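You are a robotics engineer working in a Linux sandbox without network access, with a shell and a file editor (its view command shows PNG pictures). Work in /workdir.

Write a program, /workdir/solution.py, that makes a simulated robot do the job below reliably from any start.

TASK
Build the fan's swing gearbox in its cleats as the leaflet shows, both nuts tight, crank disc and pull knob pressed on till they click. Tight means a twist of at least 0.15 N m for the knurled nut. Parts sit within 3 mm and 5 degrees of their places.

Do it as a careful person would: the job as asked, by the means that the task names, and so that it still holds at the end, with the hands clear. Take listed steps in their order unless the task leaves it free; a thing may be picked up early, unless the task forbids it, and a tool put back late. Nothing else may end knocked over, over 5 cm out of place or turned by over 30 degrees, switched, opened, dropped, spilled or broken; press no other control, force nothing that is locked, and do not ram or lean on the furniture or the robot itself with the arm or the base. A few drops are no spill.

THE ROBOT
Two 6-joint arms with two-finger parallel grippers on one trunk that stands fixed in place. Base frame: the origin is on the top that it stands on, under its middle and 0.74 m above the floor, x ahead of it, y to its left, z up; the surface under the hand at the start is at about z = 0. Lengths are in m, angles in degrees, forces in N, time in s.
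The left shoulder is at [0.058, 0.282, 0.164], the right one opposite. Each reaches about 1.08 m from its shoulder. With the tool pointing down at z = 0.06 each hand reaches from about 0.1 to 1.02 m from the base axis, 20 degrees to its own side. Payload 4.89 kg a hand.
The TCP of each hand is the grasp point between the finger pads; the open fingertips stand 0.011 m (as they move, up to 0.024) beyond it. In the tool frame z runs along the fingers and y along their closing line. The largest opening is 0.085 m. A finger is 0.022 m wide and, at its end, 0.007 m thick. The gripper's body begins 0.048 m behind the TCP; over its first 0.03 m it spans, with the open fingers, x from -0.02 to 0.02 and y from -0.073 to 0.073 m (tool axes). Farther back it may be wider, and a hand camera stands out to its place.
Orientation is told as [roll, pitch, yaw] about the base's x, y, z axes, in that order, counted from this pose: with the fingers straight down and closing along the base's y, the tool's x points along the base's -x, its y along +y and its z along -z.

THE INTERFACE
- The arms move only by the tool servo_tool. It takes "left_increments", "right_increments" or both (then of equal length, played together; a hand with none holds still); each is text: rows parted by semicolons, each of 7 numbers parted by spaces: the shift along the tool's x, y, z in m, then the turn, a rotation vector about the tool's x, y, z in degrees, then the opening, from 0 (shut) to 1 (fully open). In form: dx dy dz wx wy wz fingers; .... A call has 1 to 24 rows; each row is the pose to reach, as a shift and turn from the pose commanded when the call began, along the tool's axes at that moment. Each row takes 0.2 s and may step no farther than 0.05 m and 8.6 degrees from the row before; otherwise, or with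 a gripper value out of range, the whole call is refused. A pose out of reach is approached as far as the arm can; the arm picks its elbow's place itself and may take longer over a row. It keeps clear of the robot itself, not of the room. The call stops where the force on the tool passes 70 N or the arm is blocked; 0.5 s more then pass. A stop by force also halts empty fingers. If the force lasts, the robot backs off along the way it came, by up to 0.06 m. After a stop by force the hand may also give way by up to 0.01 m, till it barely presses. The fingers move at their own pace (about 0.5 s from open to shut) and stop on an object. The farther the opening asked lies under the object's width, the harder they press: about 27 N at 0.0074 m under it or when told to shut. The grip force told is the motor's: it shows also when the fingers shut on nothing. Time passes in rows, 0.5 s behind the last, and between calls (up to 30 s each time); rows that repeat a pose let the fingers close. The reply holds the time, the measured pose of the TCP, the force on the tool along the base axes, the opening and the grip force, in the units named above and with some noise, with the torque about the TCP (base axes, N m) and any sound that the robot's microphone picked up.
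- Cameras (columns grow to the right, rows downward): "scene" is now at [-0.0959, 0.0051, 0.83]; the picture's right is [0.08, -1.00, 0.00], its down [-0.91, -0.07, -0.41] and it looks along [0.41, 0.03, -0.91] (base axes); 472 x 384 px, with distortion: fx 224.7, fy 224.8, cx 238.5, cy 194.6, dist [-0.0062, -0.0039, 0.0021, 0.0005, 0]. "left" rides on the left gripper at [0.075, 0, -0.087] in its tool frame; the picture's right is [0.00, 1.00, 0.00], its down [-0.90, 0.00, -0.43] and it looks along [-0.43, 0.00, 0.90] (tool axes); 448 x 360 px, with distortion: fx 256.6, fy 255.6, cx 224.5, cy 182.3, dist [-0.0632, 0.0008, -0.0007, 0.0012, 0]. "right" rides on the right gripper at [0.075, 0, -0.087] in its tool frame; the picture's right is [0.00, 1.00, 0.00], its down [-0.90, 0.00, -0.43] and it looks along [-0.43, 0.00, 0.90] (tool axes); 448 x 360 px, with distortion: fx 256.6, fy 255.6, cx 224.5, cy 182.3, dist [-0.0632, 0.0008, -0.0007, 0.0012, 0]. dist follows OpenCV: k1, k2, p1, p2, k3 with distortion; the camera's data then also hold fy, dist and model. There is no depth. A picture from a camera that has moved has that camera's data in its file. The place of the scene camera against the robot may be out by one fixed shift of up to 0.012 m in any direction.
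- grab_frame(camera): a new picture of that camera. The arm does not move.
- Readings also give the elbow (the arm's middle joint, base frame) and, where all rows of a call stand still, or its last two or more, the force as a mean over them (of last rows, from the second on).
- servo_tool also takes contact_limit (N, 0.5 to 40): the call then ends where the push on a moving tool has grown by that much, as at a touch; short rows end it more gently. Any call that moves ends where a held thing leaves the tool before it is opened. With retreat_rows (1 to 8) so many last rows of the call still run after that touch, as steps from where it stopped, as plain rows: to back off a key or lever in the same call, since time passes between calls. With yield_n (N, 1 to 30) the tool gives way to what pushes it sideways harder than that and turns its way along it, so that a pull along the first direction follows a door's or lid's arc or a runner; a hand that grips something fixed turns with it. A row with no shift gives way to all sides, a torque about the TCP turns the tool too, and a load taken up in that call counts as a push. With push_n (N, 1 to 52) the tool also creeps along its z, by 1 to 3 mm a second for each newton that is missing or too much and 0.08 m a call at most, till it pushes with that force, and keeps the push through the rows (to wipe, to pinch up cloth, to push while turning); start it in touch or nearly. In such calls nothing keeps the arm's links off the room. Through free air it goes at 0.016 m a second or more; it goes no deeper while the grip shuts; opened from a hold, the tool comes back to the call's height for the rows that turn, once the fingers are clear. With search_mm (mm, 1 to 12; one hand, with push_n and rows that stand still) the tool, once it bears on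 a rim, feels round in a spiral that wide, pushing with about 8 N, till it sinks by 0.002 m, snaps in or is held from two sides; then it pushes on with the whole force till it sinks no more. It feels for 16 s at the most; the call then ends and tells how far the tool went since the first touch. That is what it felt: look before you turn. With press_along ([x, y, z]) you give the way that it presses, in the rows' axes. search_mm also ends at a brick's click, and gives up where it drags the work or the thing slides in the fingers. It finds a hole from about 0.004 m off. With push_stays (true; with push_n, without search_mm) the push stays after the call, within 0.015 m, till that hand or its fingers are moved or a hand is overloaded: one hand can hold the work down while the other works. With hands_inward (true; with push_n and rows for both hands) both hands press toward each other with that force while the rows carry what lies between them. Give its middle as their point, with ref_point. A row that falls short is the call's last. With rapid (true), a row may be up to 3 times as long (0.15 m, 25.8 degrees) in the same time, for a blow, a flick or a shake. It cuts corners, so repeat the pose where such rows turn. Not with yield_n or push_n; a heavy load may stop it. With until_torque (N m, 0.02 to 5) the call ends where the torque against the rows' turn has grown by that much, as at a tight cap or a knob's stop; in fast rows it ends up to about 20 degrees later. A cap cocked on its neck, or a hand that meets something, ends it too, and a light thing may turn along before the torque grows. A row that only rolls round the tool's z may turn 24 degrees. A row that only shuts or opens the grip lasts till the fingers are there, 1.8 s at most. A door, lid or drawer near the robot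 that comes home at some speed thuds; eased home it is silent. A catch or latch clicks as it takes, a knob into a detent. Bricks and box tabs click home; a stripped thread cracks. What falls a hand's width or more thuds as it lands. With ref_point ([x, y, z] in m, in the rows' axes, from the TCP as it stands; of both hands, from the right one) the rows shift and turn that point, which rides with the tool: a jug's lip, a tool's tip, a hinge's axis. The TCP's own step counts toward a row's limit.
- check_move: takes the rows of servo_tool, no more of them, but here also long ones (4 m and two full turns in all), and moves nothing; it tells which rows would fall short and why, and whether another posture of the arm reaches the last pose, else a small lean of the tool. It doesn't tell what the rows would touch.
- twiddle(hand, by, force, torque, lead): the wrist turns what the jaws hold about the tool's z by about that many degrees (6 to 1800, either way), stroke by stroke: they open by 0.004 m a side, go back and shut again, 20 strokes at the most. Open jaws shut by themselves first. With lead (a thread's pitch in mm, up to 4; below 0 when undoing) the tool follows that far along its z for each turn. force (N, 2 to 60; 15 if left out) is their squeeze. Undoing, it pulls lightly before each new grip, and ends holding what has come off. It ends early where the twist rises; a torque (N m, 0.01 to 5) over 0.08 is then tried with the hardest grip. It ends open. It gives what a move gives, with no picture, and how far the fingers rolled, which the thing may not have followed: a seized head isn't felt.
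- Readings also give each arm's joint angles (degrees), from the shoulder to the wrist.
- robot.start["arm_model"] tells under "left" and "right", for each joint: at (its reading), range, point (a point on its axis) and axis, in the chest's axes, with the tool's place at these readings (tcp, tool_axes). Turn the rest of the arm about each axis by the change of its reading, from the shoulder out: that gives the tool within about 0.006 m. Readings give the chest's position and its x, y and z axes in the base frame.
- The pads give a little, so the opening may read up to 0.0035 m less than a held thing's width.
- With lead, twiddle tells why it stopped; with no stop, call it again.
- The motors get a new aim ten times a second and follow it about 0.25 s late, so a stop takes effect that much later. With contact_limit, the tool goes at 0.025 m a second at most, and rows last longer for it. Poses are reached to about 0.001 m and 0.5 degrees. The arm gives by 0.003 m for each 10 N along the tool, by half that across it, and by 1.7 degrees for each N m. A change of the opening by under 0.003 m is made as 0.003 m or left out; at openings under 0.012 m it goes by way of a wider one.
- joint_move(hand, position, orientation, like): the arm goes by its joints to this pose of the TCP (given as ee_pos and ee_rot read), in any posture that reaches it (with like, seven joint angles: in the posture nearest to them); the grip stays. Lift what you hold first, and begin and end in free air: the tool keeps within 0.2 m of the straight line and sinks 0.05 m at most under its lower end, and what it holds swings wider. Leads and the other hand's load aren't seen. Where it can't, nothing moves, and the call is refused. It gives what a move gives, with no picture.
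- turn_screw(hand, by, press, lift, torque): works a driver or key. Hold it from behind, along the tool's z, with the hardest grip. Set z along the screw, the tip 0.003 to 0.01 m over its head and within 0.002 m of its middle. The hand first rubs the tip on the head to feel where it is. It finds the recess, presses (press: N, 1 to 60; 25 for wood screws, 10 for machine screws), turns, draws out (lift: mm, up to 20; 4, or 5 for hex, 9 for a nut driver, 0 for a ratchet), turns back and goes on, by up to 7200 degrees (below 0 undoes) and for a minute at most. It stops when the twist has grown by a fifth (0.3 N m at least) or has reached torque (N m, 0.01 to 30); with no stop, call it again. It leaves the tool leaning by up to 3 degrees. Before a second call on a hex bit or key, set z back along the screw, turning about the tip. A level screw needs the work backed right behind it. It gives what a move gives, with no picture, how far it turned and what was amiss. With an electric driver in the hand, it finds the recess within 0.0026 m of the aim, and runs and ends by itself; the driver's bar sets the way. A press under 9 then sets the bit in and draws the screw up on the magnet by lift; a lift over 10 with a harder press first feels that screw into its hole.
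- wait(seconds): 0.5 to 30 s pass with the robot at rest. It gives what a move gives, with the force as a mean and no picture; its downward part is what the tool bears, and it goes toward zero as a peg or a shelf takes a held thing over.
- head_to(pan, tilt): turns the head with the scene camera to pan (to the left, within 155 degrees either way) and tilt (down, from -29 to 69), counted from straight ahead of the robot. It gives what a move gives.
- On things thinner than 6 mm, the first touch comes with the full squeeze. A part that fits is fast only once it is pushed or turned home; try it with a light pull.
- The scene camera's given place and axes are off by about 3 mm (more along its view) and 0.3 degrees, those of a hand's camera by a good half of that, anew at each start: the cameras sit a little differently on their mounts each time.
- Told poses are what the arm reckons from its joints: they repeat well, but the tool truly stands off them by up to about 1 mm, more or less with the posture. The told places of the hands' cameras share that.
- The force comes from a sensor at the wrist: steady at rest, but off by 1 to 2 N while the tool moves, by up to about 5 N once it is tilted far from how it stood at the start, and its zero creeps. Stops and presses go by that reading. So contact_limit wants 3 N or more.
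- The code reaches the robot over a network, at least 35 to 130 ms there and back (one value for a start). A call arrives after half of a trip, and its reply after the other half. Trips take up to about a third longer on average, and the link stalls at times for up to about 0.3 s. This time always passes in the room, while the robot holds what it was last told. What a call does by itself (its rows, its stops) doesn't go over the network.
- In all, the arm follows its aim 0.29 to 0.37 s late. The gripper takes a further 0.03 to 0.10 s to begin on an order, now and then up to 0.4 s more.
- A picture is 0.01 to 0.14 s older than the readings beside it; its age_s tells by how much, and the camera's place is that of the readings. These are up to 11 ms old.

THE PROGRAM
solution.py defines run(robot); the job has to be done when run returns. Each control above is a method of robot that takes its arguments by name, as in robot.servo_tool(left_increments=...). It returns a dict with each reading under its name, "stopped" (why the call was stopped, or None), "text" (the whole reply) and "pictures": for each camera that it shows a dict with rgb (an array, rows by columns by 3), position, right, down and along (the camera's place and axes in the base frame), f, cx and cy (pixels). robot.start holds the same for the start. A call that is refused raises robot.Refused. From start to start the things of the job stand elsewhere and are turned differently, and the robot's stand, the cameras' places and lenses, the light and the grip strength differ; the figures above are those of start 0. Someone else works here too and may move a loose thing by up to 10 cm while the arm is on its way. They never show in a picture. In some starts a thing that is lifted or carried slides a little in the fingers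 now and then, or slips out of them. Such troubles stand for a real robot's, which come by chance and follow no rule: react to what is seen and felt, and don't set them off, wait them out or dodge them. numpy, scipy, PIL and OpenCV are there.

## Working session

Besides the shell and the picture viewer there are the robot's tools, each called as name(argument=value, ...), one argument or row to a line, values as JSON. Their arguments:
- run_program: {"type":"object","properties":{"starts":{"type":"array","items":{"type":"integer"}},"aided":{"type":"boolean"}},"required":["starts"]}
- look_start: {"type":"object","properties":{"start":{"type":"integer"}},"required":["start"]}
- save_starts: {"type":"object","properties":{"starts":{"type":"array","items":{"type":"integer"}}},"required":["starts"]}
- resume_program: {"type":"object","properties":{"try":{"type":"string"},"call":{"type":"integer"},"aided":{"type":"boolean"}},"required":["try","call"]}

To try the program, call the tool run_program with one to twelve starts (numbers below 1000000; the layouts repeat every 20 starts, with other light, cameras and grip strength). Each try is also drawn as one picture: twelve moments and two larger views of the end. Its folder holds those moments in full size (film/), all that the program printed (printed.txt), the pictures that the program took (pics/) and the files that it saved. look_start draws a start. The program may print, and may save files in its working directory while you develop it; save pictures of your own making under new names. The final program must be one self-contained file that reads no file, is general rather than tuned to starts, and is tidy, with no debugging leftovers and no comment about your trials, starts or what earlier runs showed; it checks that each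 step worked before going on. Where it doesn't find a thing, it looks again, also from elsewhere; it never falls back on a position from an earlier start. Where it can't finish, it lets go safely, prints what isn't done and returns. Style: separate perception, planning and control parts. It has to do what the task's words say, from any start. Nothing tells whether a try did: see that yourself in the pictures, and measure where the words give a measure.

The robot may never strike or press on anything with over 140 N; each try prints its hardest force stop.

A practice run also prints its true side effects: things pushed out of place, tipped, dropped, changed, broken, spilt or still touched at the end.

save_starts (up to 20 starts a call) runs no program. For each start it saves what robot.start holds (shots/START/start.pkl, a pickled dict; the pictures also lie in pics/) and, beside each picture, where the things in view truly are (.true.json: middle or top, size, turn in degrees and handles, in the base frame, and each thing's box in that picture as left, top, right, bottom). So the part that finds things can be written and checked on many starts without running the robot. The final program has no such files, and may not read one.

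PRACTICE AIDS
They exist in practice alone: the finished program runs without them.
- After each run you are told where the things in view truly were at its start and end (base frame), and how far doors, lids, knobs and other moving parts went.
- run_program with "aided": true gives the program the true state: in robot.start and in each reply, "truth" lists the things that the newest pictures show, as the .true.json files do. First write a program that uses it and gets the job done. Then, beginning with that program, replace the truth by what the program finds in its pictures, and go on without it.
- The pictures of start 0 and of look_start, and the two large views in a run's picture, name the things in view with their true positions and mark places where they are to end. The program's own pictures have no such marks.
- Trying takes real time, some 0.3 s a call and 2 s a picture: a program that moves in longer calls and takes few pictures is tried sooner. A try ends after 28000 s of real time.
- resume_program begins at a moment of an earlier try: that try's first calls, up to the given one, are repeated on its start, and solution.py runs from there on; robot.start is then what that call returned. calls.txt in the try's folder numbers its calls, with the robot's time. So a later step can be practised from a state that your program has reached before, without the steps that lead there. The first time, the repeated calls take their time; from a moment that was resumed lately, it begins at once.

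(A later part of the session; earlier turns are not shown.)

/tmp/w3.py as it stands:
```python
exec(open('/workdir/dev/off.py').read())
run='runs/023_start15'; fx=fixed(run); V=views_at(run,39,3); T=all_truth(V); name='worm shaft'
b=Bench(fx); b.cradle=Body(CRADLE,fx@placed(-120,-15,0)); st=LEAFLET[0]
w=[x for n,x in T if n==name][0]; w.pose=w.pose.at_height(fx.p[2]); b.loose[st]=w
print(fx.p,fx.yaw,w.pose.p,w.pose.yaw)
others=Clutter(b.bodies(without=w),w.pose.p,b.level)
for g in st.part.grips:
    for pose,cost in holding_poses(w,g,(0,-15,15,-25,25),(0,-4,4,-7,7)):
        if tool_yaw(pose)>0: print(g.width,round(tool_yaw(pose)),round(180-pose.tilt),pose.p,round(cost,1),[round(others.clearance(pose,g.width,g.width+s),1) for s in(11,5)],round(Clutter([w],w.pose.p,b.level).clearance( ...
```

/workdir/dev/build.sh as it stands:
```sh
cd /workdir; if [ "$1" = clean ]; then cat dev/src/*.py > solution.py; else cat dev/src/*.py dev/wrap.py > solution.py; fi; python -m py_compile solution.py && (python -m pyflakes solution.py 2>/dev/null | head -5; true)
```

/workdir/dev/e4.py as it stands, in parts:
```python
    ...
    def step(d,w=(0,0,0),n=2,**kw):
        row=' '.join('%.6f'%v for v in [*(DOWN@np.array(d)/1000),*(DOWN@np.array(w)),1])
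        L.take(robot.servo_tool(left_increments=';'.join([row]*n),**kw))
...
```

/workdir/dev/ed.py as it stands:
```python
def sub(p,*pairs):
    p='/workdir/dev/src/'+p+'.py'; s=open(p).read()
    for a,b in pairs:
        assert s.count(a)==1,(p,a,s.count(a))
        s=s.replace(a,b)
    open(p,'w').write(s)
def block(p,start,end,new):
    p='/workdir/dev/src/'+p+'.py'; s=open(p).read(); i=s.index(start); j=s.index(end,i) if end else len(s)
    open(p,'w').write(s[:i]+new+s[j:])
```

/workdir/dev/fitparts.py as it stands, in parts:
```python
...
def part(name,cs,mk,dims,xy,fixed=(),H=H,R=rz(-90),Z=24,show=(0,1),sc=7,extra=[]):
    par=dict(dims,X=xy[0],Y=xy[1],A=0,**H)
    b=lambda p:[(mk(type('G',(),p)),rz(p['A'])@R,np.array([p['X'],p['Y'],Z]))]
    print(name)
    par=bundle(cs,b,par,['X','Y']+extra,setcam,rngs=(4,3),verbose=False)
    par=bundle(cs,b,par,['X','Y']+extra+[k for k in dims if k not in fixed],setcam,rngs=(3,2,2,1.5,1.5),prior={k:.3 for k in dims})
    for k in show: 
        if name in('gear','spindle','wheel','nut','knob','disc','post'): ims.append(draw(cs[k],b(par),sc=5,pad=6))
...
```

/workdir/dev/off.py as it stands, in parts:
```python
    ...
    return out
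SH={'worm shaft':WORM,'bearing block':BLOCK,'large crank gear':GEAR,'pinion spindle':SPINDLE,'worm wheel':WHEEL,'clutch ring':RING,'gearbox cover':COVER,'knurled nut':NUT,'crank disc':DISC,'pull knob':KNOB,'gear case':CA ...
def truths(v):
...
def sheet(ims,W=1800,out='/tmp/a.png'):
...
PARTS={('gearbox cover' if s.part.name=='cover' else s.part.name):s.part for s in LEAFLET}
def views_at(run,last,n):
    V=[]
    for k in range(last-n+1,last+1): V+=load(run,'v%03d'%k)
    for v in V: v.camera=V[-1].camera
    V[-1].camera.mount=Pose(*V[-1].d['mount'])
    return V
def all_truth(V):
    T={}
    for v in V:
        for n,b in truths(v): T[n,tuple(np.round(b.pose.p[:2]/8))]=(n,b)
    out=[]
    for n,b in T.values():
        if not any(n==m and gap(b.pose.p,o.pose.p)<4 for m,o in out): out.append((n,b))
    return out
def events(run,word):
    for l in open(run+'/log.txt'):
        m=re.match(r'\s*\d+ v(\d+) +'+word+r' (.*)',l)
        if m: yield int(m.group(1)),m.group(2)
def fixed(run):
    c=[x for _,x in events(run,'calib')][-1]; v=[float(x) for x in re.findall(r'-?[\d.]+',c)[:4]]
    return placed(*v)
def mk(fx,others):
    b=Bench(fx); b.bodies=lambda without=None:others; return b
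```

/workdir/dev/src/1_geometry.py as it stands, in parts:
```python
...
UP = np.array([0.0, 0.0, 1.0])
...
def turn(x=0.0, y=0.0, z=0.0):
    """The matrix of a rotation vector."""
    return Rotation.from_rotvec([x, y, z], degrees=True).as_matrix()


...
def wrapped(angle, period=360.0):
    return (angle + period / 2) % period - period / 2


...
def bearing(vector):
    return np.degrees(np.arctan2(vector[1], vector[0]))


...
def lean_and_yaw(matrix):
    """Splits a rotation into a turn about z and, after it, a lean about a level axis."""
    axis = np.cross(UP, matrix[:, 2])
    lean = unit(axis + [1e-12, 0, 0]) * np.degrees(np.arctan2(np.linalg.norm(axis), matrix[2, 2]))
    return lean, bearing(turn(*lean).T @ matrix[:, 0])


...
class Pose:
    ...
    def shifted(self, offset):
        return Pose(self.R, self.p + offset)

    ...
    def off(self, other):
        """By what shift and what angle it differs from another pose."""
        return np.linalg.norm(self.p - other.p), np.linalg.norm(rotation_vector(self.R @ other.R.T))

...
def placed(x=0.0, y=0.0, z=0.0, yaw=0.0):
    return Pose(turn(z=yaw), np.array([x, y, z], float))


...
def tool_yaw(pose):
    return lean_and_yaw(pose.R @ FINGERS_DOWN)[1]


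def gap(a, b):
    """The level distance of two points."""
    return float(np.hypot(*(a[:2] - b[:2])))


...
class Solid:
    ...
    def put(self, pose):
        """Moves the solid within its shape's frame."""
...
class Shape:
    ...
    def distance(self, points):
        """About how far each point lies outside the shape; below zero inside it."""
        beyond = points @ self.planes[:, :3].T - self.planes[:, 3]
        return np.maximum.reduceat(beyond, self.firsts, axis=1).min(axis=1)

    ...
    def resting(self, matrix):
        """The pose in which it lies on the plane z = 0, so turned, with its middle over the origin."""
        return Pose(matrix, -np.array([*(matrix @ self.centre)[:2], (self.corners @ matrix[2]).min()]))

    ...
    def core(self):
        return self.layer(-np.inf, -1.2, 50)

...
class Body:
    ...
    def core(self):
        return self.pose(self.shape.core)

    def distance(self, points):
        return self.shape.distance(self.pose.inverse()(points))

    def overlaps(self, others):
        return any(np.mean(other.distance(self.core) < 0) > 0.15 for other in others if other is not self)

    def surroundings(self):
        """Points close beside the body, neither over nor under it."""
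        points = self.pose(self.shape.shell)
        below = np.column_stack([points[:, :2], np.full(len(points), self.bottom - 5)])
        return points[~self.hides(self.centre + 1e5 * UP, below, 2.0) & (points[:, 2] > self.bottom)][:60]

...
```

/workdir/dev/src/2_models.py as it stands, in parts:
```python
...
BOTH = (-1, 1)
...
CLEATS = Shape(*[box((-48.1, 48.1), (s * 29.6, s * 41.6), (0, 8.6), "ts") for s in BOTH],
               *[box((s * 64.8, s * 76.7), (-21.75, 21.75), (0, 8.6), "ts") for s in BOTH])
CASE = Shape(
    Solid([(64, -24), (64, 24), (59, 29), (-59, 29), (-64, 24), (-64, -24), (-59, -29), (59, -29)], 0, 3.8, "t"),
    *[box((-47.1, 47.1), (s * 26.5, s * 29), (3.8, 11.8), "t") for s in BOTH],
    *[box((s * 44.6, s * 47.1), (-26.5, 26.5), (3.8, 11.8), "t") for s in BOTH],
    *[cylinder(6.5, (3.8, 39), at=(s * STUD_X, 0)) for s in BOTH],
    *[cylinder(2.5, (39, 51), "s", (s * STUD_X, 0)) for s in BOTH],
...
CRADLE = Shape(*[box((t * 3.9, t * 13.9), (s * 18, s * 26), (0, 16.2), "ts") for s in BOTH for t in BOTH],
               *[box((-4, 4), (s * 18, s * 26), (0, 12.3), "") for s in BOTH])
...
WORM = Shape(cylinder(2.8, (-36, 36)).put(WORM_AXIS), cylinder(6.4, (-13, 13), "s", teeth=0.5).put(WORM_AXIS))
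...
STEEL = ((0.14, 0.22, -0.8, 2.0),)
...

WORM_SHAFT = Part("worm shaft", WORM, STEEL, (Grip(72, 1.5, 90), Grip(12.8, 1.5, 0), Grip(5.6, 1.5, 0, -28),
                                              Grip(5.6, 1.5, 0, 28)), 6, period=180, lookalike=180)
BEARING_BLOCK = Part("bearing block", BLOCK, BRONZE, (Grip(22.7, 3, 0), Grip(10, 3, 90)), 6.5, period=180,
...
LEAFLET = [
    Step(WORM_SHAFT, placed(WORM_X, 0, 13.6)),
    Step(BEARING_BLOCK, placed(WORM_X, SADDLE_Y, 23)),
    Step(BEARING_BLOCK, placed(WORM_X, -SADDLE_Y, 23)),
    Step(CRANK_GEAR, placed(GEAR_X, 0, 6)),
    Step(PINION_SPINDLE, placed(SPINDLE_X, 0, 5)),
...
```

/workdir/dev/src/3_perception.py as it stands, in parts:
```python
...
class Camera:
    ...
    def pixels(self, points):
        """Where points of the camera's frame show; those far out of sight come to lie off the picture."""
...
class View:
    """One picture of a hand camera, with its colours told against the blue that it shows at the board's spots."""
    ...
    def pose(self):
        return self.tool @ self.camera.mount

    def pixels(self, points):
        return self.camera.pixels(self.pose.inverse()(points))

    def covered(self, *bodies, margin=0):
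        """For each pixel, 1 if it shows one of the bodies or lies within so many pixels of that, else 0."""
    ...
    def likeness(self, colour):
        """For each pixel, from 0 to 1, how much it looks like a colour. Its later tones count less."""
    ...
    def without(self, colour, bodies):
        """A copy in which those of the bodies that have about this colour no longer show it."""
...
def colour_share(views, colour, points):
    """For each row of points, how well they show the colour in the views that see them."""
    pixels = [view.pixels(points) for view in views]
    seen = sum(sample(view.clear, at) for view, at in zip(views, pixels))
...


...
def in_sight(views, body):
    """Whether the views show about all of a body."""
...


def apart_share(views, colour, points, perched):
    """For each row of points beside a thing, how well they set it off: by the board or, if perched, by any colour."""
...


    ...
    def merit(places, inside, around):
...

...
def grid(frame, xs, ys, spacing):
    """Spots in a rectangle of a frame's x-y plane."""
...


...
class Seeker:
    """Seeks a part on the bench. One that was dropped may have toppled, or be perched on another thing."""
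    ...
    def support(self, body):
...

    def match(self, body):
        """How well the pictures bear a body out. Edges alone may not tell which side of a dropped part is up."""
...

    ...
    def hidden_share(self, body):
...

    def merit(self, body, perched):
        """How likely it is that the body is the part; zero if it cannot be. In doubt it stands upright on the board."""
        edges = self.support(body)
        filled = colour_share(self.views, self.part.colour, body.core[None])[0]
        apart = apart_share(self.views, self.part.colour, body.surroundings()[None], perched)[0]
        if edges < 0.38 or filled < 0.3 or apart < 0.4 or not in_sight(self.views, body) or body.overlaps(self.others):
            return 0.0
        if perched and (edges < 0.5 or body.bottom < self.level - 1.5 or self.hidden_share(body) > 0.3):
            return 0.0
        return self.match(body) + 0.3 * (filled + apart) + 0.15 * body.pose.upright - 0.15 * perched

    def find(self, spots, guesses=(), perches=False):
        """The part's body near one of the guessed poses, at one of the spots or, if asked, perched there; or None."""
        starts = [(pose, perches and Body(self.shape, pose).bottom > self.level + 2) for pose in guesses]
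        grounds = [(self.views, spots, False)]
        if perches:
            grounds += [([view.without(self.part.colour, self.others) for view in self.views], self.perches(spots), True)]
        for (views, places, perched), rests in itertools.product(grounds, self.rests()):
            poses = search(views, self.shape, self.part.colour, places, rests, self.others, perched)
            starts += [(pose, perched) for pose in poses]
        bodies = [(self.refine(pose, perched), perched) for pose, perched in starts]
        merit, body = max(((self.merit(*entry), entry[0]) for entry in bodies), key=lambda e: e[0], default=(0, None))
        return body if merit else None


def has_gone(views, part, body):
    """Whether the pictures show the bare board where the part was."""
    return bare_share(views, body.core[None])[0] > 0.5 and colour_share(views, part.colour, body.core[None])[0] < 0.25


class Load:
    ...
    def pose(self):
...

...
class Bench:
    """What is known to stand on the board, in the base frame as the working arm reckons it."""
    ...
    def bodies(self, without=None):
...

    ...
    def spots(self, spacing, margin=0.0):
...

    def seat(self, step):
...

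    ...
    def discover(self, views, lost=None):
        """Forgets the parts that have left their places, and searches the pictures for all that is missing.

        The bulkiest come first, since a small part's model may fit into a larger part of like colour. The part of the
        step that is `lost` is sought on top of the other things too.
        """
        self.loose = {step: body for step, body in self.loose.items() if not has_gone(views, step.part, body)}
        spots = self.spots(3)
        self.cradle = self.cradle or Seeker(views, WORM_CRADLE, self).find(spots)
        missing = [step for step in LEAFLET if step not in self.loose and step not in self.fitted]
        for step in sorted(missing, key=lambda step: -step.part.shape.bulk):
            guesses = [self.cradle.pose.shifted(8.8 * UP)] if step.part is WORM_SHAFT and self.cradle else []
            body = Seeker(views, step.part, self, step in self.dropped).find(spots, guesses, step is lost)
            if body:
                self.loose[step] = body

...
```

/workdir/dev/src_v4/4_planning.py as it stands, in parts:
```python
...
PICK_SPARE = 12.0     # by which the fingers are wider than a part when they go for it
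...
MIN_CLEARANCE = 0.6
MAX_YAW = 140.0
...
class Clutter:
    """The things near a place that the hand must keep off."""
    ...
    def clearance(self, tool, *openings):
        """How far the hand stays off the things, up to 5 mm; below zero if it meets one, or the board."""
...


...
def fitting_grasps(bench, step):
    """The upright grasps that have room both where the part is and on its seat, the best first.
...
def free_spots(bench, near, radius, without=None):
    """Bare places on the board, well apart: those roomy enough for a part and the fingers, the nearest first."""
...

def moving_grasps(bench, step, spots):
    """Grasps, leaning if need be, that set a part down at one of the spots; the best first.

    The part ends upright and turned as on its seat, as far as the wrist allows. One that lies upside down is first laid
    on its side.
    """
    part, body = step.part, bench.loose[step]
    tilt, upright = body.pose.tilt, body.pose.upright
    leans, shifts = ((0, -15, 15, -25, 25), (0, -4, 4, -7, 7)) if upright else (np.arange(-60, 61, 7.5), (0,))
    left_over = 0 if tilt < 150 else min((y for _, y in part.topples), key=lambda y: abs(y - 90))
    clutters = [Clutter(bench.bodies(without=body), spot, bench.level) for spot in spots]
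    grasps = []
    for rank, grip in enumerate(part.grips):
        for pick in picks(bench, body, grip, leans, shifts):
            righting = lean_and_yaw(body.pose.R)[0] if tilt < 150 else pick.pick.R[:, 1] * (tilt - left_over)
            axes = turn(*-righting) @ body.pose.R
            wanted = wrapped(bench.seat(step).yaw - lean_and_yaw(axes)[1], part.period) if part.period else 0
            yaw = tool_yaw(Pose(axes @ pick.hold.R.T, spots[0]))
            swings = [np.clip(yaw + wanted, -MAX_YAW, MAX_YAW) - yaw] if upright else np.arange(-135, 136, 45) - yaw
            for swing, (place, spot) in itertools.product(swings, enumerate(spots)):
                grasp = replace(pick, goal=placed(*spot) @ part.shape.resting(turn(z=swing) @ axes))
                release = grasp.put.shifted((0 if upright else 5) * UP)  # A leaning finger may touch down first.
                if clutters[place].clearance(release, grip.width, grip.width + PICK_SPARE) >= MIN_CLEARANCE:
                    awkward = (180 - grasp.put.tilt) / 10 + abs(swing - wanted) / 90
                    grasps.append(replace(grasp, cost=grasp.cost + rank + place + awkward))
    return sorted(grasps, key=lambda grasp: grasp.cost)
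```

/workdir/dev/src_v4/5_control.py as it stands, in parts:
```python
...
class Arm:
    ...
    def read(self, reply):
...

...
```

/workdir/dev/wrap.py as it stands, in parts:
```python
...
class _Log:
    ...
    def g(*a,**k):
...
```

```bash
cd /workdir && cat > /tmp/w9.py <<'E'
exec(open('/workdir/dev/off.py').read())
_m=Seeker.merit
def m(s,b,p):
    r=_m(s,b,p); print('   ',p,b.centre,round(b.pose.yaw),round(b.pose.tilt),round(bearing(b.pose.R[:,2])),'e%.2f m%.2f -> %.2f'%(s.support(b),s.match(b),r)); return r
Seeker.merit=m
ims=[]
for run,k,n,name in [('runs/023_start7',56,5,'worm shaft'),('runs/023_start11',56,5,'worm shaft'),('runs/023_start1',252,3,'crank disc')]:
    fx=fixed(run); V=views_at(run,k,n); T=all_truth(V)
    t=[t for v in V for t in v.d['truth'] if name in t['name']][0]
    others=[Body(CLEATS,fx),Body(CASE,fx),Body(CRADLE,fx@placed(-120,-15,0))]+[b for m,b in T if m not in(name,'gear case')]
    S=Seeker(V,PARTS[name],mk(fx,others),True); spots=grid(placed(t['centre'][0]*1000,t['centre'][1]*1000,fx.p[2]),(-24,24),(-24,24),2) if n==3 else Bench(fx).spots(3)
    print(run,t['centre'],t['yaw']); b=S.find(spots,(),n==5)
    if n==5:
      for v in V:
        c=v.pixels(np.array(t['centre'])[None]*1000)[0].astype(int); x0,y0=np.clip(c-45,0,[448-90,360-90]); s=np.s_[y0:y0+90,x0:x0+90]
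        ims+=[cv2.resize(np.vstack([v.d['pic']['rgb'][s][...,::-1],np.dstack([v.without(STEEL,others).likeness(STEEL)[s]*255]*3).astype(np.uint8)]),None,fx=2,fy=2)]
sheet(ims)
E
python /tmp/w9.py
```

```text
runs/023_start7 [0.235, 0.037, 0.039] -83.0
    False [316.88 105.96  30.39] 128 0 0 e0.22 m0.31 -> 0.00
    False [335.27 100.61  30.4 ] 12 0 0 e0.21 m0.32 -> 0.00
    False [326.55  76.47  30.4 ] 113 0 0 e0.17 m0.21 -> 0.00
    True [207.66  40.48  42.39] 98 4 0 e0.34 m0.64 -> 0.00
    True [231.81  35.85  61.42] 97 6 -168 e0.47 m0.93 -> 0.00
    True [231.85  35.89  60.66] 97 3 -165 e0.47 m0.94 -> 0.00
runs/023_start11 [0.225, 0.04, 0.039] 70.0
    False [218.91  40.2   30.5 ] 143 0 0 e0.21 m0.57 -> 0.00
    False [221.41  40.1   30.49] 121 0 0 e0.27 m0.60 -> 0.00
    False [330.74 103.24  30.5 ] 45 0 0 e0.18 m0.26 -> 0.00
    True [227.73  43.39  34.56] 92 4 19 e0.41 m0.96 -> 0.00
    True [214.78  45.4   41.86] 75 4 168 e0.34 m1.08 -> 0.00
    True [224.84  43.63  71.3 ] 79 0 88 e0.33 m0.85 -> 0.00
runs/023_start1 [0.196, -0.041, 0.037] -141.0
    False [195.65 -42.64  35.13] -151 0 0 e0.42 m1.65 -> 2.30
    False [195.72 -42.59  35.13] -163 0 0 e0.44 m1.67 -> 2.32
    False [195.83 -41.08  35.1 ] -138 0 0 e0.40 m1.66 -> 2.31
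    False [196.19 -40.84  36.68] -170 51 -124 e0.49 m1.81 -> 2.31
    False [196.19 -40.84  36.68] -170 51 -124 e0.49 m1.81 -> 2.31
    False [200.29 -41.77  36.71] -165 51 -133 e0.34 m1.40 -> 0.00
    False [197.41 -42.1   32.19] -14 159 31 e0.43 m1.68 -> 2.19
    False [200.07 -40.25  32.09] -23 162 154 e0.38 m1.53 -> 2.02
    False [196.24 -40.14  32.07] 103 162 13 e0.38 m1.58 -> 0.00
```

View /tmp/a.png

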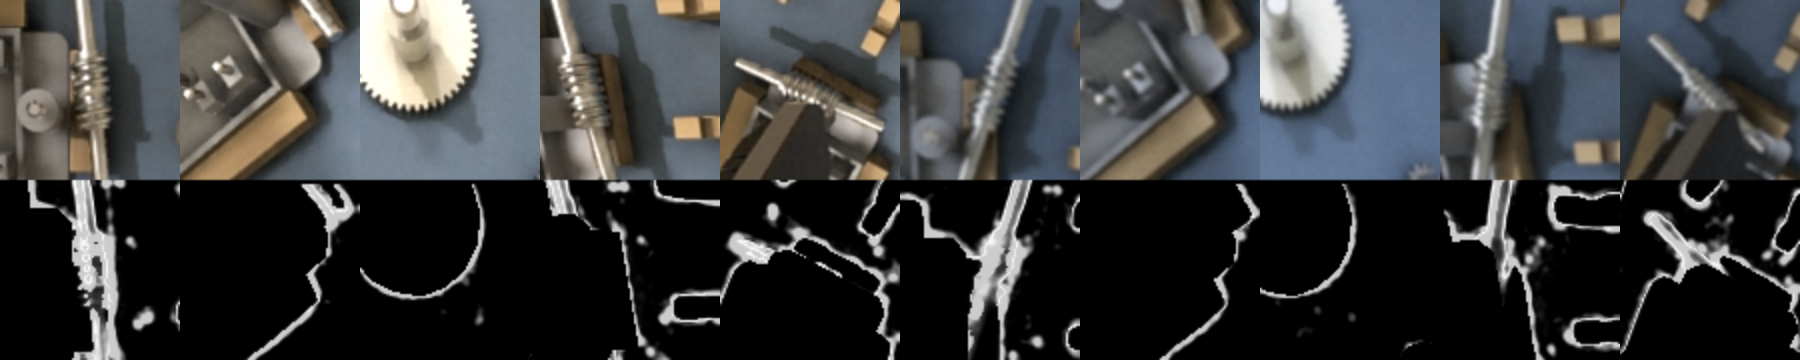

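```bash
cd /workdir && cat > /tmp/w10.py <<'E'
exec(open('/workdir/dev/off.py').read())
R=[]
_m=Seeker.merit
def m(s,b,p):
    r=_m(s,b,p); R.append((r-0.15*b.pose.upright if r else 0,b,p)); return r
Seeker.merit=m
jobs=[]
for run in sorted(glob.glob('runs/02[23]_start*')):
    for k,x in events(run,'confirm'):
        mm=re.match(r'(.*?) (\d) .*TRUE \[(.*?)\] z(\d+) yaw \S+ tilt (\d+)',x)
        if mm and mm.group(1)!='worm shaft': jobs.append((run,k,mm.group(1),int(mm.group(2)),[*map(float,mm.group(3).split(','))],int(mm.group(5)),int(mm.group(4))))
rng=np.random.default_rng(1); jobs=[j for j in jobs if j[6]<30 and (j[5]>10 or rng.random()<(0.45 if j[2] in('crank disc','pull knob','bearing block','knurled nut') else 0.15))]
for run,k,name,n,p,tilt,_ in jobs[int(sys.argv[1])::2]:
    fx=fixed(run); V=views_at(run,k,n); T=all_truth(V); nm='gearbox cover' if name=='cover' else name
    others=[Body(CLEATS,fx),Body(CASE,fx),Body(CRADLE,fx@placed(-120,-15,0))]+[b for m,b in T if m!='gear case' and gap(b.pose.p,np.array(p))>6]
    R.clear(); Seeker(V,PARTS[nm],mk(fx,others),True).find(grid(placed(*p,fx.p[2]),(-24,24),(-24,24),2))
    up=max([r for r,b,_ in R if b.pose.upright],default=0); r,b,_=max([e for e in R if not e[1].pose.upright],key=lambda e:e[0],default=(0,None,0))
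    print(name.replace(' ','_'),tilt,'%.2f %.2f'%(up,r),b and round(b.pose.tilt),run,k,flush=True)
E
(timeout 560 python /tmp/w10.py 0 > /tmp/o0 & timeout 560 python /tmp/w10.py 1 > /tmp/o1; wait); cat /tmp/o0 /tmp/o1 | python -c "
import sys,collections
D=collections.defaultdict(list)
for l in sys.stdin:
    a=l.split(); D[a[0],int(a[1]) if int(a[1])>10 else 0].append(round(float(a[2])-float(a[3]),2) if int(a[1])<=10 else (round(float(a[2])-float(a[3]),2),a[4]))
for k in sorted(D): print(k,len(D[k]),sorted(D[k])[:8] if not k[1] else sorted(D[k])[::-1][:8])"
```

```text
('bearing_block', 0) 26 [0.17, 0.17, 0.17, 0.21, 0.21, 0.21, 0.23, 0.23]
('bearing_block', 180) 1 [(0.29, '90')]
('clutch_ring', 0) 5 [0.87, 1.0, 2.55, 2.71, 2.74]
('clutch_ring', 180) 1 [(2.64, '90')]
('cover', 0) 6 [2.62, 2.63, 2.65, 2.72, 2.73, 2.74]
('crank_disc', 0) 11 [0.24, 0.26, 0.26, 0.28, 0.3, 0.3, 0.34, 0.36]
('crank_disc', 49) 2 [(-0.14, '51'), (-0.47, '49')]
('crank_disc', 161) 9 [(-0.35, '162'), (-0.41, '162'), (-0.42, '162'), (-0.43, '162'), (-0.43, '162'), (-0.44, '162'), (-0.46, '163'), (-0.46, '162')]
('knurled_nut', 0) 25 [0.09, 0.16, 0.17, 0.2, 0.2, 0.2, 0.2, 0.2]
('knurled_nut', 90) 4 [(-0.32, '90'), (-0.4, '90'), (-0.41, '90'), (-0.47, '90')]
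('knurled_nut', 180) 1 [(-0.27, '180')]
('large_crank_gear', 0) 4 [2.64, 2.65, 2.71, 2.74]
('pinion_spindle', 0) 4 [0.57, 0.59, 0.82, 0.82]
('pinion_spindle', 94) 1 [(-2.07, '96')]
('pull_knob', 0) 11 [2.6, 2.61, 2.64, 2.66, 2.66, 2.66, 2.67, 2.69]
('pull_knob', 81) 3 [(-2.42, '82'), (-2.53, '82'), (-2.58, '82')]
('worm_wheel', 0) 6 [0.48, 0.54, 0.54, 0.57, 0.58, 0.6]
```

```bash
cd /workdir && python - <<'E'
exec(open('dev/ed.py').read())
block('3_perception','    def merit(self, body, perched):','def has_gone','''    def is_plausible(self, body, perched):
        """Whether the pictures leave no doubt that the part is there."""
        edges = self.support(body)
        filled = colour_share(self.views, self.part.colour, body.core[None])[0]
        apart = apart_share(self.views, self.part.colour, body.surroundings()[None], perched)[0]
        if edges < 0.38 or filled < 0.3 or apart < 0.4 or not in_sight(self.views, body) or body.overlaps(self.others):
            return False
        return not perched or (edges > 0.5 and body.bottom > self.level - 1.5 and self.hidden_share(body) < 0.3)

XX
''') if 0 else None
sub('3_perception',
("In doubt it stands upright on the board.","In doubt it stands on the board."),
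(" + 0.15 * body.pose.upright - 0.15 * perched"," - 0.15 * perched"))
E
cat > /tmp/w11.py <<'E'
exec(open('/workdir/dev/off.py').read())
R=[]
_m=Seeker.merit
def m(s,b,p):
    r=_m(s,b,p); R.append((s.match(b),r,b,p)); return r
Seeker.merit=m
if sys.argv[1]=='0': View.without=lambda s,c,b:s
for run,ks,name in [('runs/023_start7',(27,31,36,41,46,51,56,61),'worm shaft'),('runs/023_start11',(27,31,36,41,46,51,56,61),'worm shaft'),('runs/023_start1',(270,274,279,284,289,294),'crank disc')]:
  for k in ks:
    fx=fixed(run); V=views_at(run,k,{27:3,31:4,270:3,274:4}.get(k,5)); T=all_truth(V)
    t=[t for v in V for t in v.d['truth'] if name in t['name']]
    others=[Body(CLEATS,fx),Body(CASE,fx),Body(CRADLE,fx@placed(-120,-15,0))]+[b for m,b in T if m not in(name,'gear case')]
    R.clear(); b=Seeker(V,PARTS[name],mk(fx,others),True).find(Bench(fx).spots(3),(),True)
    c=np.array(t[0]['centre'])*1000 if t else np.zeros(3)
    h=[(round(m,2),round(gap(x.centre,c))) for m,r,x,p in sorted(R,key=lambda e:-e[0]) if not x.overlaps(others)][:3]
    print(sys.argv[1],run[-7:],k,V[0].side,bool(t),b and round(gap(b.centre,c)),h,flush=True)
E
(timeout 560 python /tmp/w11.py 0 > /tmp/o0 & timeout 560 python /tmp/w11.py 1 > /tmp/o1; wait); cat /tmp/o0 /tmp/o1 | sed 's/np.float..(\([0-9.]*\))/\1/g'
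```

```text
0 _start7 27 left True None [(0.29, 196), (0.29, 172), (0.19, 187)]
0 _start7 31 left True None [(0.4, 208), (0.36, 204), (0.19, 189)]
0 _start7 36 left True None [(0.92, 115), (0.6, 23), (0.3, 123)]
0 _start7 41 right True None [(0.25, 212), (0.25, 195), (0.25, 188)]
0 _start7 46 right True None [(0.23, 186), (0.16, 191)]
0 _start7 51 left True None [(0.6, 21)]
0 _start7 56 left True None [(0.61, 12), (0.6, 24)]
0 _start7 61 right True None [(0.37, 127), (0.24, 187), (0.2, 190)]
0 start11 27 left True None [(1.29, 7), (1.03, 14), (0.66, 11)]
0 start11 31 left True None [(0.34, 213), (0.19, 191), (0.19, 186)]
0 start11 36 left True None [(0.78, 118), (0.75, 118)]
0 start11 41 right True None [(0.25, 198), (0.22, 214), (0.21, 186)]
0 start11 46 right True None [(0.25, 193), (0.24, 188), (0.16, 190)]
0 start11 51 left True None [(0.78, 19), (0.27, 174)]
0 start11 56 left True None [(0.57, 6), (0.53, 5)]
0 start11 61 right True None [(0.27, 213), (0.23, 193), (0.18, 187)]
0 _start1 270 right True None [(1.43, 0), (1.34, 0), (1.33, 1)]
0 _start1 274 right True 0 [(1.44, 0), (1.31, 2), (1.3, 3)]
0 _start1 279 right True 2 [(1.68, 2), (1.61, 1), (1.57, 1)]
0 _start1 284 left True 0 [(1.73, 0), (1.5, 1), (1.48, 3)]
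0 _start1 289 left True None [(1.46, 1), (1.46, 65), (1.43, 7)]
0 _start1 294 right True 2 [(1.57, 2), (1.51, 3), (0.88, 58)]
1 _start7 27 left True 0 [(1.62, 0), (1.29, 6), (0.58, 32)]
1 _start7 31 left True 0 [(1.63, 0), (1.18, 9), (0.67, 34)]
1 _start7 36 left True None [(0.8, 36), (0.66, 25), (0.61, 27)]
1 _start7 41 right True None [(0.65, 16), (0.51, 24), (0.25, 195)]
1 _start7 46 right True None [(0.79, 20), (0.72, 27), (0.65, 32)]
1 _start7 51 left True None [(1.0, 11), (0.78, 34), (0.67, 27)]
1 _start7 56 left True None [(0.94, 3), (0.93, 3), (0.64, 28)]
1 _start7 61 right True None [(0.87, 33), (0.86, 5), (0.24, 187)]
1 start11 27 left True 1 [(1.62, 1), (1.61, 1), (1.29, 7)]
1 start11 31 left True 1 [(1.61, 1), (1.61, 1), (1.29, 10)]
1 start11 36 left True None [(0.93, 12), (0.9, 4)]
1 start11 41 right True None [(1.66, 8), (1.16, 11), (1.08, 14)]
1 start11 46 right True 7 [(1.43, 7), (1.08, 19), (1.01, 14)]
1 start11 51 left True None [(0.94, 4), (0.82, 20)]
1 start11 56 left True None [(1.08, 12), (0.96, 4), (0.85, 4)]
1 start11 61 right True None [(1.8, 10), (1.38, 18), (0.91, 16)]
1 _start1 270 right True None [(1.43, 0), (1.34, 0), (1.33, 1)]
1 _start1 274 right True None [(1.31, 2), (1.3, 2), (1.3, 2)]
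1 _start1 279 right True None [(0.92, 57), (0.86, 60), (0.77, 56)]
1 _start1 284 left True None [(1.47, 63), (1.23, 76), (1.16, 72)]
1 _start1 289 left True None [(1.46, 65), (1.37, 75), (1.0, 74)]
1 _start1 294 right True 1 [(1.69, 1), (1.57, 2), (1.57, 2)]
```

```bash
cd /workdir && python - <<'E'
exec(open('dev/ed.py').read())
block('3_perception','    def without(self, colour, bodies):','def colour_share','''    def without(self, colour, bodies):
        """A copy that no longer shows a colour where it is only to be expected, on those bodies that have it."""
        view, alike = copy.copy(self), self.likeness(colour)
        masks = [self.covered(body, margin=1) * self.clear for body in bodies]
        unlike = sum(mask for mask in masks if np.sum(mask * alike) < 0.3 * np.sum(mask))
        view._likeness = {colour: alike * ((sum(masks) == 0) | (unlike > 0))}
        return view


''')
E
sed -i 's/^if sys.argv.*$//; s/  for k in ks:/  for k in ks[int(sys.argv[1])::2]:/' /tmp/w11.py
(timeout 560 python /tmp/w11.py 0 > /tmp/o0 & timeout 560 python /tmp/w11.py 1 > /tmp/o1; wait); cat /tmp/o0 /tmp/o1 | sed 's/np.float..(\([0-9.]*\))/\1/g' | cut -c3- | sort
```

```text
_start1 270 right True None [(1.43, 0), (1.34, 0), (1.33, 1)]
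_start1 274 right True 0 [(1.44, 0), (1.31, 2), (1.3, 3)]
_start1 279 right True 2 [(1.68, 2), (1.61, 1), (1.57, 1)]
_start1 284 left True 0 [(1.73, 0), (1.5, 1), (1.48, 3)]
_start1 289 left True None [(1.46, 1), (1.46, 65), (1.43, 7)]
_start1 294 right True 1 [(1.69, 1), (1.57, 2), (1.57, 2)]
_start7 27 left True None [(0.98, 86)]
_start7 31 left True 0 [(1.63, 0), (1.18, 9), (0.67, 34)]
_start7 36 left True 0 [(1.21, 0), (0.62, 22), (0.3, 123)]
_start7 41 right True None [(0.65, 16), (0.5, 24), (0.25, 195)]
_start7 46 right True None [(0.72, 31), (0.61, 6), (0.6, 20)]
_start7 51 left True None [(0.67, 27)]
_start7 56 left True None [(0.94, 3), (0.93, 3), (0.64, 28)]
_start7 61 right True None [(0.86, 5), (0.85, 40), (0.24, 187)]
start11 27 left True 1 [(1.61, 1), (1.38, 81), (1.29, 7)]
start11 31 left True 1 [(1.61, 1), (1.61, 1), (1.29, 10)]
start11 36 left True 0 [(1.61, 0), (0.93, 12), (0.47, 150)]
start11 41 right True None [(0.25, 198), (0.21, 186)]
start11 46 right True None [(1.08, 19), (1.02, 16), (0.59, 38)]
start11 51 left True 1 [(1.67, 1), (1.2, 8), (1.02, 11)]
start11 56 left True 1 [(1.7, 1), (0.87, 20), (0.57, 6)]
start11 61 right True None [(0.97, 2), (0.86, 12), (0.23, 193)]
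```

```bash
cd /workdir && python - <<'E'
exec(open('dev/ed.py').read())
sub('3_perception',
('''    def find(self, spots, guesses=(), perches=False):
        """The part's body near one of the guessed poses, at one of the spots or, if asked, perched there; or None."""
''','''    def find(self, spots, guesses=(), perches=False, hint=False):
        """The part's body near one of the guessed poses, at one of the spots or, if asked, perched there; or None.

        As a hint of where to look more closely, the least unlikely body will do.
        """
'''),
('''        return body if merit else None
''','''        if not merit and hint:
            return max((body for body, _ in bodies if not body.overlaps(self.others)), key=self.match, default=None)
        return body if merit else None
'''),
(".find(spots, guesses, step is lost)",".find(spots, guesses, step is lost, step is lost)"),
("step that is `lost` is sought on top of the other things too.","step that is `lost` is sought on top of the other things too, and a hint of it is kept."))
block('4_planning','def moving_grasps',None,'''def rightings(pose, tool):
    """The axes that a tool may turn a part to: upright, or first onto its side if it lies upside down."""
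    if pose.tilt < 150:
        return [turn(*-lean_and_yaw(pose.R)[0]) @ pose.R]
    return [axes for axes in (turn(*tool.R[:, 1] * s * 90) @ pose.R for s in BOTH) if axes[2, 2] > -0.1]


def moving_grasps(bench, step, spots):
    """Grasps, leaning if need be, that set a part down at one of the spots; the best first.

    The part ends upright and turned as on its seat, as far as the wrist allows.
    """
    part, body = step.part, bench.loose[step]
    upright = body.pose.upright
    leans, shifts = ((0, -15, 15, -25, 25), (0, -4, 4, -7, 7)) if upright else (np.arange(-60, 61, 7.5), (0,))
    clutters = [Clutter(bench.bodies(without=body), spot, bench.level) for spot in spots]
    options = [(rank, pick, axes) for rank, grip in enumerate(part.grips)
               for pick in picks(bench, body, grip, leans, shifts) for axes in rightings(body.pose, pick.pick)]
    grasps = []
    for rank, pick, axes in options:
        wanted = wrapped(bench.seat(step).yaw - lean_and_yaw(axes)[1], part.period) if part.period else 0
        yaw, width = tool_yaw(Pose(axes @ pick.hold.R.T, spots[0])), pick.grip.width
        swings = [np.clip(yaw + wanted, -MAX_YAW, MAX_YAW) - yaw] if upright else np.arange(-135, 136, 45) - yaw
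        for swing, (place, spot) in itertools.product(swings, enumerate(spots)):
            grasp = replace(pick, goal=placed(*spot) @ part.shape.resting(turn(z=swing) @ axes))
            release = grasp.put.shifted((0 if upright else 5) * UP)  # A leaning finger may touch down first.
            if clutters[place].clearance(release, width, width + PICK_SPARE) >= MIN_CLEARANCE:
                awkward = (180 - grasp.put.tilt) / 10 + abs(swing - wanted) / 90
                grasps.append(replace(grasp, cost=grasp.cost + rank + place + awkward))
    return sorted(grasps, key=lambda grasp: grasp.cost)


''')
E
cat > /tmp/w12.py <<'E'
exec(open('/workdir/dev/off.py').read())
fx=placed(242,-35,24,-90)
def t(st,pose):
    b=Bench(fx); b.cradle=Body(CRADLE,fx@placed(-120,-15,0)); b.loose[st]=Body(st.part.shape,pose)
    G=moving_grasps(b,st,free_spots(b,np.array([330,50,24.]),st.part.shape.radius,b.loose[st])[:3])
    print(st.part.name,round(pose.tilt),len(fitting_grasps(b,st)),len(G),[(g.grip.width,g.grip.y,round(180-g.pick.tilt),round(180-g.put.tilt),round(g.goal.tilt)) for g in G[:2]])
for p in((244,52,24,68),(235,37,32.6,-83),(225,40,32.6,70)): t(LEAFLET[0],placed(*p))
for st in LEAFLET[1:2]+LEAFLET[3:9]+LEAFLET[10:]:
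    for side in st.part.topples:
        for yaw in(20,130): t(st,placed(340,-160,24,yaw)@st.part.shape.resting(turn(*side)))
E
python /tmp/w12.py
```

```text
worm shaft 0 0 0 []
worm shaft 0 6 144 [(72, 0.0, 0, 0, 0), (72, 0.0, 0, 0, 0)]
worm shaft 0 4 135 [(72, 0.0, 0, 0, 0), (72, 0.0, 0, 0, 0)]
bearing block 90 0 19 [(22.7, 0.0, 60, 30, 0), (22.7, 0.0, 60, 30, 0)]
bearing block 90 0 19 [(22.7, 0.0, 60, 30, 0), (22.7, 0.0, 60, 30, 0)]
bearing block 90 0 50 [(10, 0.0, 53, 38, 0), (10, 0.0, 60, 30, 0)]
bearing block 90 0 13 [(10, 0.0, 45, 45, 0), (10, 0.0, 45, 45, 0)]
large crank gear 116 0 0 []
large crank gear 116 0 16 [(14, 0.0, 45, 72, 0), (14, 0.0, 45, 72, 0)]
pinion spindle 96 0 21 [(6, 0.0, 60, 36, 0), (6, 0.0, 60, 36, 0)]
pinion spindle 96 0 54 [(6, 0.0, 15, 80, 0), (6, 0.0, 15, 80, 0)]
worm wheel 90 0 35 [(29, 0.0, 60, 30, 0), (29, 0.0, 53, 38, 0)]
worm wheel 90 0 17 [(29, 0.0, 52, 38, 0), (29, 0.0, 52, 38, 0)]
clutch ring 90 0 36 [(19.8, 0.0, 53, 38, 0), (19.8, 0.0, 53, 38, 0)]
clutch ring 90 0 0 []
cover 90 0 0 []
cover 90 0 0 []
knurled nut 39 0 195 [(22.7, 0.0, 23, 16, 0), (22.7, 0.0, 15, 24, 0)]
knurled nut 39 0 319 [(22.7, 0.0, 15, 24, 0), (22.7, 0.0, 8, 31, 0)]
knurled nut 90 0 51 [(22.7, 0.0, 53, 38, 0), (22.7, 0.0, 53, 38, 0)]
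knurled nut 90 0 26 [(22.7, 0.0, 22, 68, 0), (22.7, 0.0, 22, 68, 0)]
knurled nut 180 0 33 [(22.7, 0.0, 23, 68, 90), (22.7, 0.0, 23, 68, 90)]
knurled nut 180 0 46 [(22.7, 0.0, 22, 68, 90), (22.7, 0.0, 22, 68, 90)]
crank disc 51 0 174 [(29.4, 0.0, 45, 6, 0), (29.4, 0.0, 38, 13, 0)]
crank disc 50 0 333 [(29.4, 0.0, 45, 6, 0), (29.4, 0.0, 38, 13, 0)]
crank disc 162 0 70 [(29.4, 0.0, 23, 68, 72), (29.4, 0.0, 23, 68, 72)]
crank disc 162 0 126 [(29.4, 0.0, 45, 45, 72), (29.4, 0.0, 60, 30, 72)]
pull knob 82 0 96 [(18.9, 0.0, 38, 44, 0), (18.9, 0.0, 38, 44, 0)]
pull knob 82 0 168 [(18.9, 0.0, 22, 59, 0), (18.9, 0.0, 15, 66, 0)]
pull knob 180 0 70 [(18.9, 0.0, 23, 68, 90), (18.9, 0.0, 23, 68, 90)]
pull knob 180 0 103 [(18.9, 0.0, 22, 68, 90), (18.9, 0.0, 22, 68, 90)]
```

```bash
cd /workdir && sed -i "s/for g in st.part.grips:/for g in st.part.grips[2:]:/; s/(0,-15,15,-25,25)/(0,15,-15)/; s/if tool_yaw(pose)>0: /if 1: /" /tmp/w3.py && python /tmp/w3.py | sed 's/np.float..(\([-0-9.]*\))/\1/g' | awk 'NR==1 || $3==0 || NR%4==0' | head -30
```

```text
[241.9 -35.4  24.1] -89.99999999999999 [244.   52.   24.1] 68.00000000000001
5.6 -22 0 [269.96  41.51  49.69] 0.2 [-3.7, -3.7] 1.0
5.6 -22 0 [266.25  43.01  49.69] 1.6 [-6.7, -6.0] -0.0
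5.6 -22 0 [273.67  40.01  49.69] 1.6 [-3.6, -3.3] 1.0
5.6 -22 0 [263.47  44.13  49.69] 2.6 [-9.0, -7.0] -2.6
5.6 -22 0 [276.45  38.89  49.69] 2.6 [-2.7, -2.7] 1.0
5.6 -22 15 [271.07  41.06  51.41] 3.5 [-3.7, -3.7] -0.3
5.6 -22 15 [261.43  44.96  51.41] 5.2 [-10.0, -7.0] -0.8
5.6 -22 0 [218.04  62.49  49.69] 0.2 [-1.1, -0.4] 1.0
5.6 -22 0 [214.33  63.99  49.69] 1.6 [-2.7, -2.7] 1.0
5.6 -22 0 [221.75  60.99  49.69] 1.6 [-3.1, -1.5] 0.0
5.6 -22 0 [211.55  65.11  49.69] 2.6 [-4.8, -4.8] 1.0
5.6 -22 0 [224.53  59.87  49.69] 2.6 [-3.1, -2.6] -2.6
5.6 -22 15 [222.86  60.54  51.41] 3.3 [-1.6, -0.4] 1.0
5.6 -22 15 [213.22  64.44  51.41] 3.3 [-1.5, -1.5] 1.0
```

```bash
cd /workdir && sed -i 's/Grip(5.6, 1.5, 0, -28)/Grip(5.6, 1.5, 0, -32)/; s/Grip(5.6, 1.5, 0, 28)/Grip(5.6, 1.5, 0, 32)/' dev/src/2_models.py && python /tmp/w3.py | sed 's/np.float..(\([-0-9.]*\))/\1/g' | awk '$3==0' | head -12; cat > /tmp/w13.py <<'E'
exec(open('/workdir/dev/off.py').read())
fx=placed(242,-35,24,-90); rng=np.random.default_rng(0); st=LEAFLET[0]; ok=[]; bad=[]
while len(ok)+len(bad)<60:
    b=Bench(fx); b.cradle=Body(CRADLE,fx@placed(-120,-15,0)); w=Body(WORM,placed(227+rng.normal()*12,rng.uniform(42,75),24,90+rng.normal()*20))
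    if min(o.distance(w.pose(WORM.skin)).min() for o in b.bodies())<0: continue
    b.loose[st]=w; G=[g for grip in st.part.grips for g in picks(b,w,grip,(0,-15,15,-25,25),(0,-4,4,-7,7))]
    (ok if G else bad).append((w.pose.p[:2].round().tolist(),round(w.pose.yaw),sorted({g.grip.width for g in G})))
print(len(ok),sum(72 not in o[2] for o in ok),bad)
E
python /tmp/w13.py
```

```text
5.6 -22 0 [273.67  40.01  49.69] 0.2 [-3.6, -3.3] 1.0
5.6 -22 0 [269.96  41.51  49.69] 1.6 [-3.7, -3.7] 1.0
5.6 -22 0 [277.38  38.51  49.69] 1.6 [-2.3, -1.7] 1.0
5.6 -22 0 [267.18  42.63  49.69] 2.6 [-5.7, -5.4] 1.0
5.6 -22 0 [280.16  37.39  49.69] 2.6 [-1.8, 0.7] 1.0
5.6 -22 0 [214.33  63.99  49.69] 0.2 [-2.7, -2.7] 1.0
5.6 -22 0 [210.62  65.49  49.69] 1.6 [-5.5, -5.5] 1.0
5.6 -22 0 [218.04  62.49  49.69] 1.6 [-1.1, -0.4] 1.0
5.6 -22 0 [207.84  66.61  49.69] 2.6 [-6.7, -6.8] 1.0
5.6 -22 0 [220.82  61.37  49.69] 2.6 [-3.1, -1.4] 1.0
60 5 []
```

```bash
cd /workdir && awk 'length>120 {print FILENAME":"FNR": "$0}' dev/src/*.py; python -m pyflakes --version 2>&1 | head -1; sh dev/build.sh clean; python - <<'E'
import ast,re,collections
s=open('/workdir/solution.py').read(); t=ast.parse(s)
names=[n.name for n in ast.walk(t) if isinstance(n,(ast.FunctionDef,ast.ClassDef))]+[x.id for n in t.body if isinstance(n,ast.Assign) for g in n.targets for x in ast.walk(g) if isinstance(x,ast.Name)]
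print([n for n in set(names) if len(re.findall(r'\b'+n+r'\b',s))<2])
for f in ast.walk(t):
    if isinstance(f,ast.FunctionDef):
        st={x.id for x in ast.walk(f) if isinstance(x,ast.Name) and isinstance(x.ctx,ast.Store)}|{a.arg for a in f.args.args}; ld={x.id for x in ast.walk(f) if isinstance(x,ast.Name) and isinstance(x.ctx,ast.Load)}
        if st-ld-{'_','self'}: print(f.name,st-ld)
E
```

```text
dev/src/3_perception.py:28:         bent = [x * radial + 2 * p1 * x * y + p2 * (r2 + 2 * x * x), y * radial + p1 * (r2 + 2 * y * y) + 2 * p2 * x * y]
dev/src/3_perception.py:110:     return np.max([sample((1 - view.not_board) * view.clear, view.pixels(points)) for view in views], axis=0).mean(axis=1)
dev/src/3_perception.py:300:         return self.support(body) + (self.dropped and 1.5 * silhouette_share(self.views, self.part.colour, body, self.others))
dev/src/3_perception.py:361:             grounds += [([view.without(self.part.colour, self.others) for view in self.views], self.perches(spots), True)]
dev/src/4_planning.py:126:                    if body.shape.radius < 30 else body.distance(spots + 3 * UP) for body in bench.bodies(without)], axis=0)
dev/src/6_job.py:159:         """Looks at the case and notes where the step's part is. True if that is its seat, or at most `proud` over it."""
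dev/src/6_job.py:311:         poses = [grasp.pick for grasp in sorted(picks(self.bench, self.bench.fitted[step], part.grip), key=lambda g: g.cost)]
dev/src/6_job.py:373:             if bench.is_near_seat(step) and (self.sits(step, part.proud) or self.sits(step, part.proud, (-80, -25, 25, 80))):
python3.13: No module named pyflakes
['__matmul__', 'run', '__call__']
```

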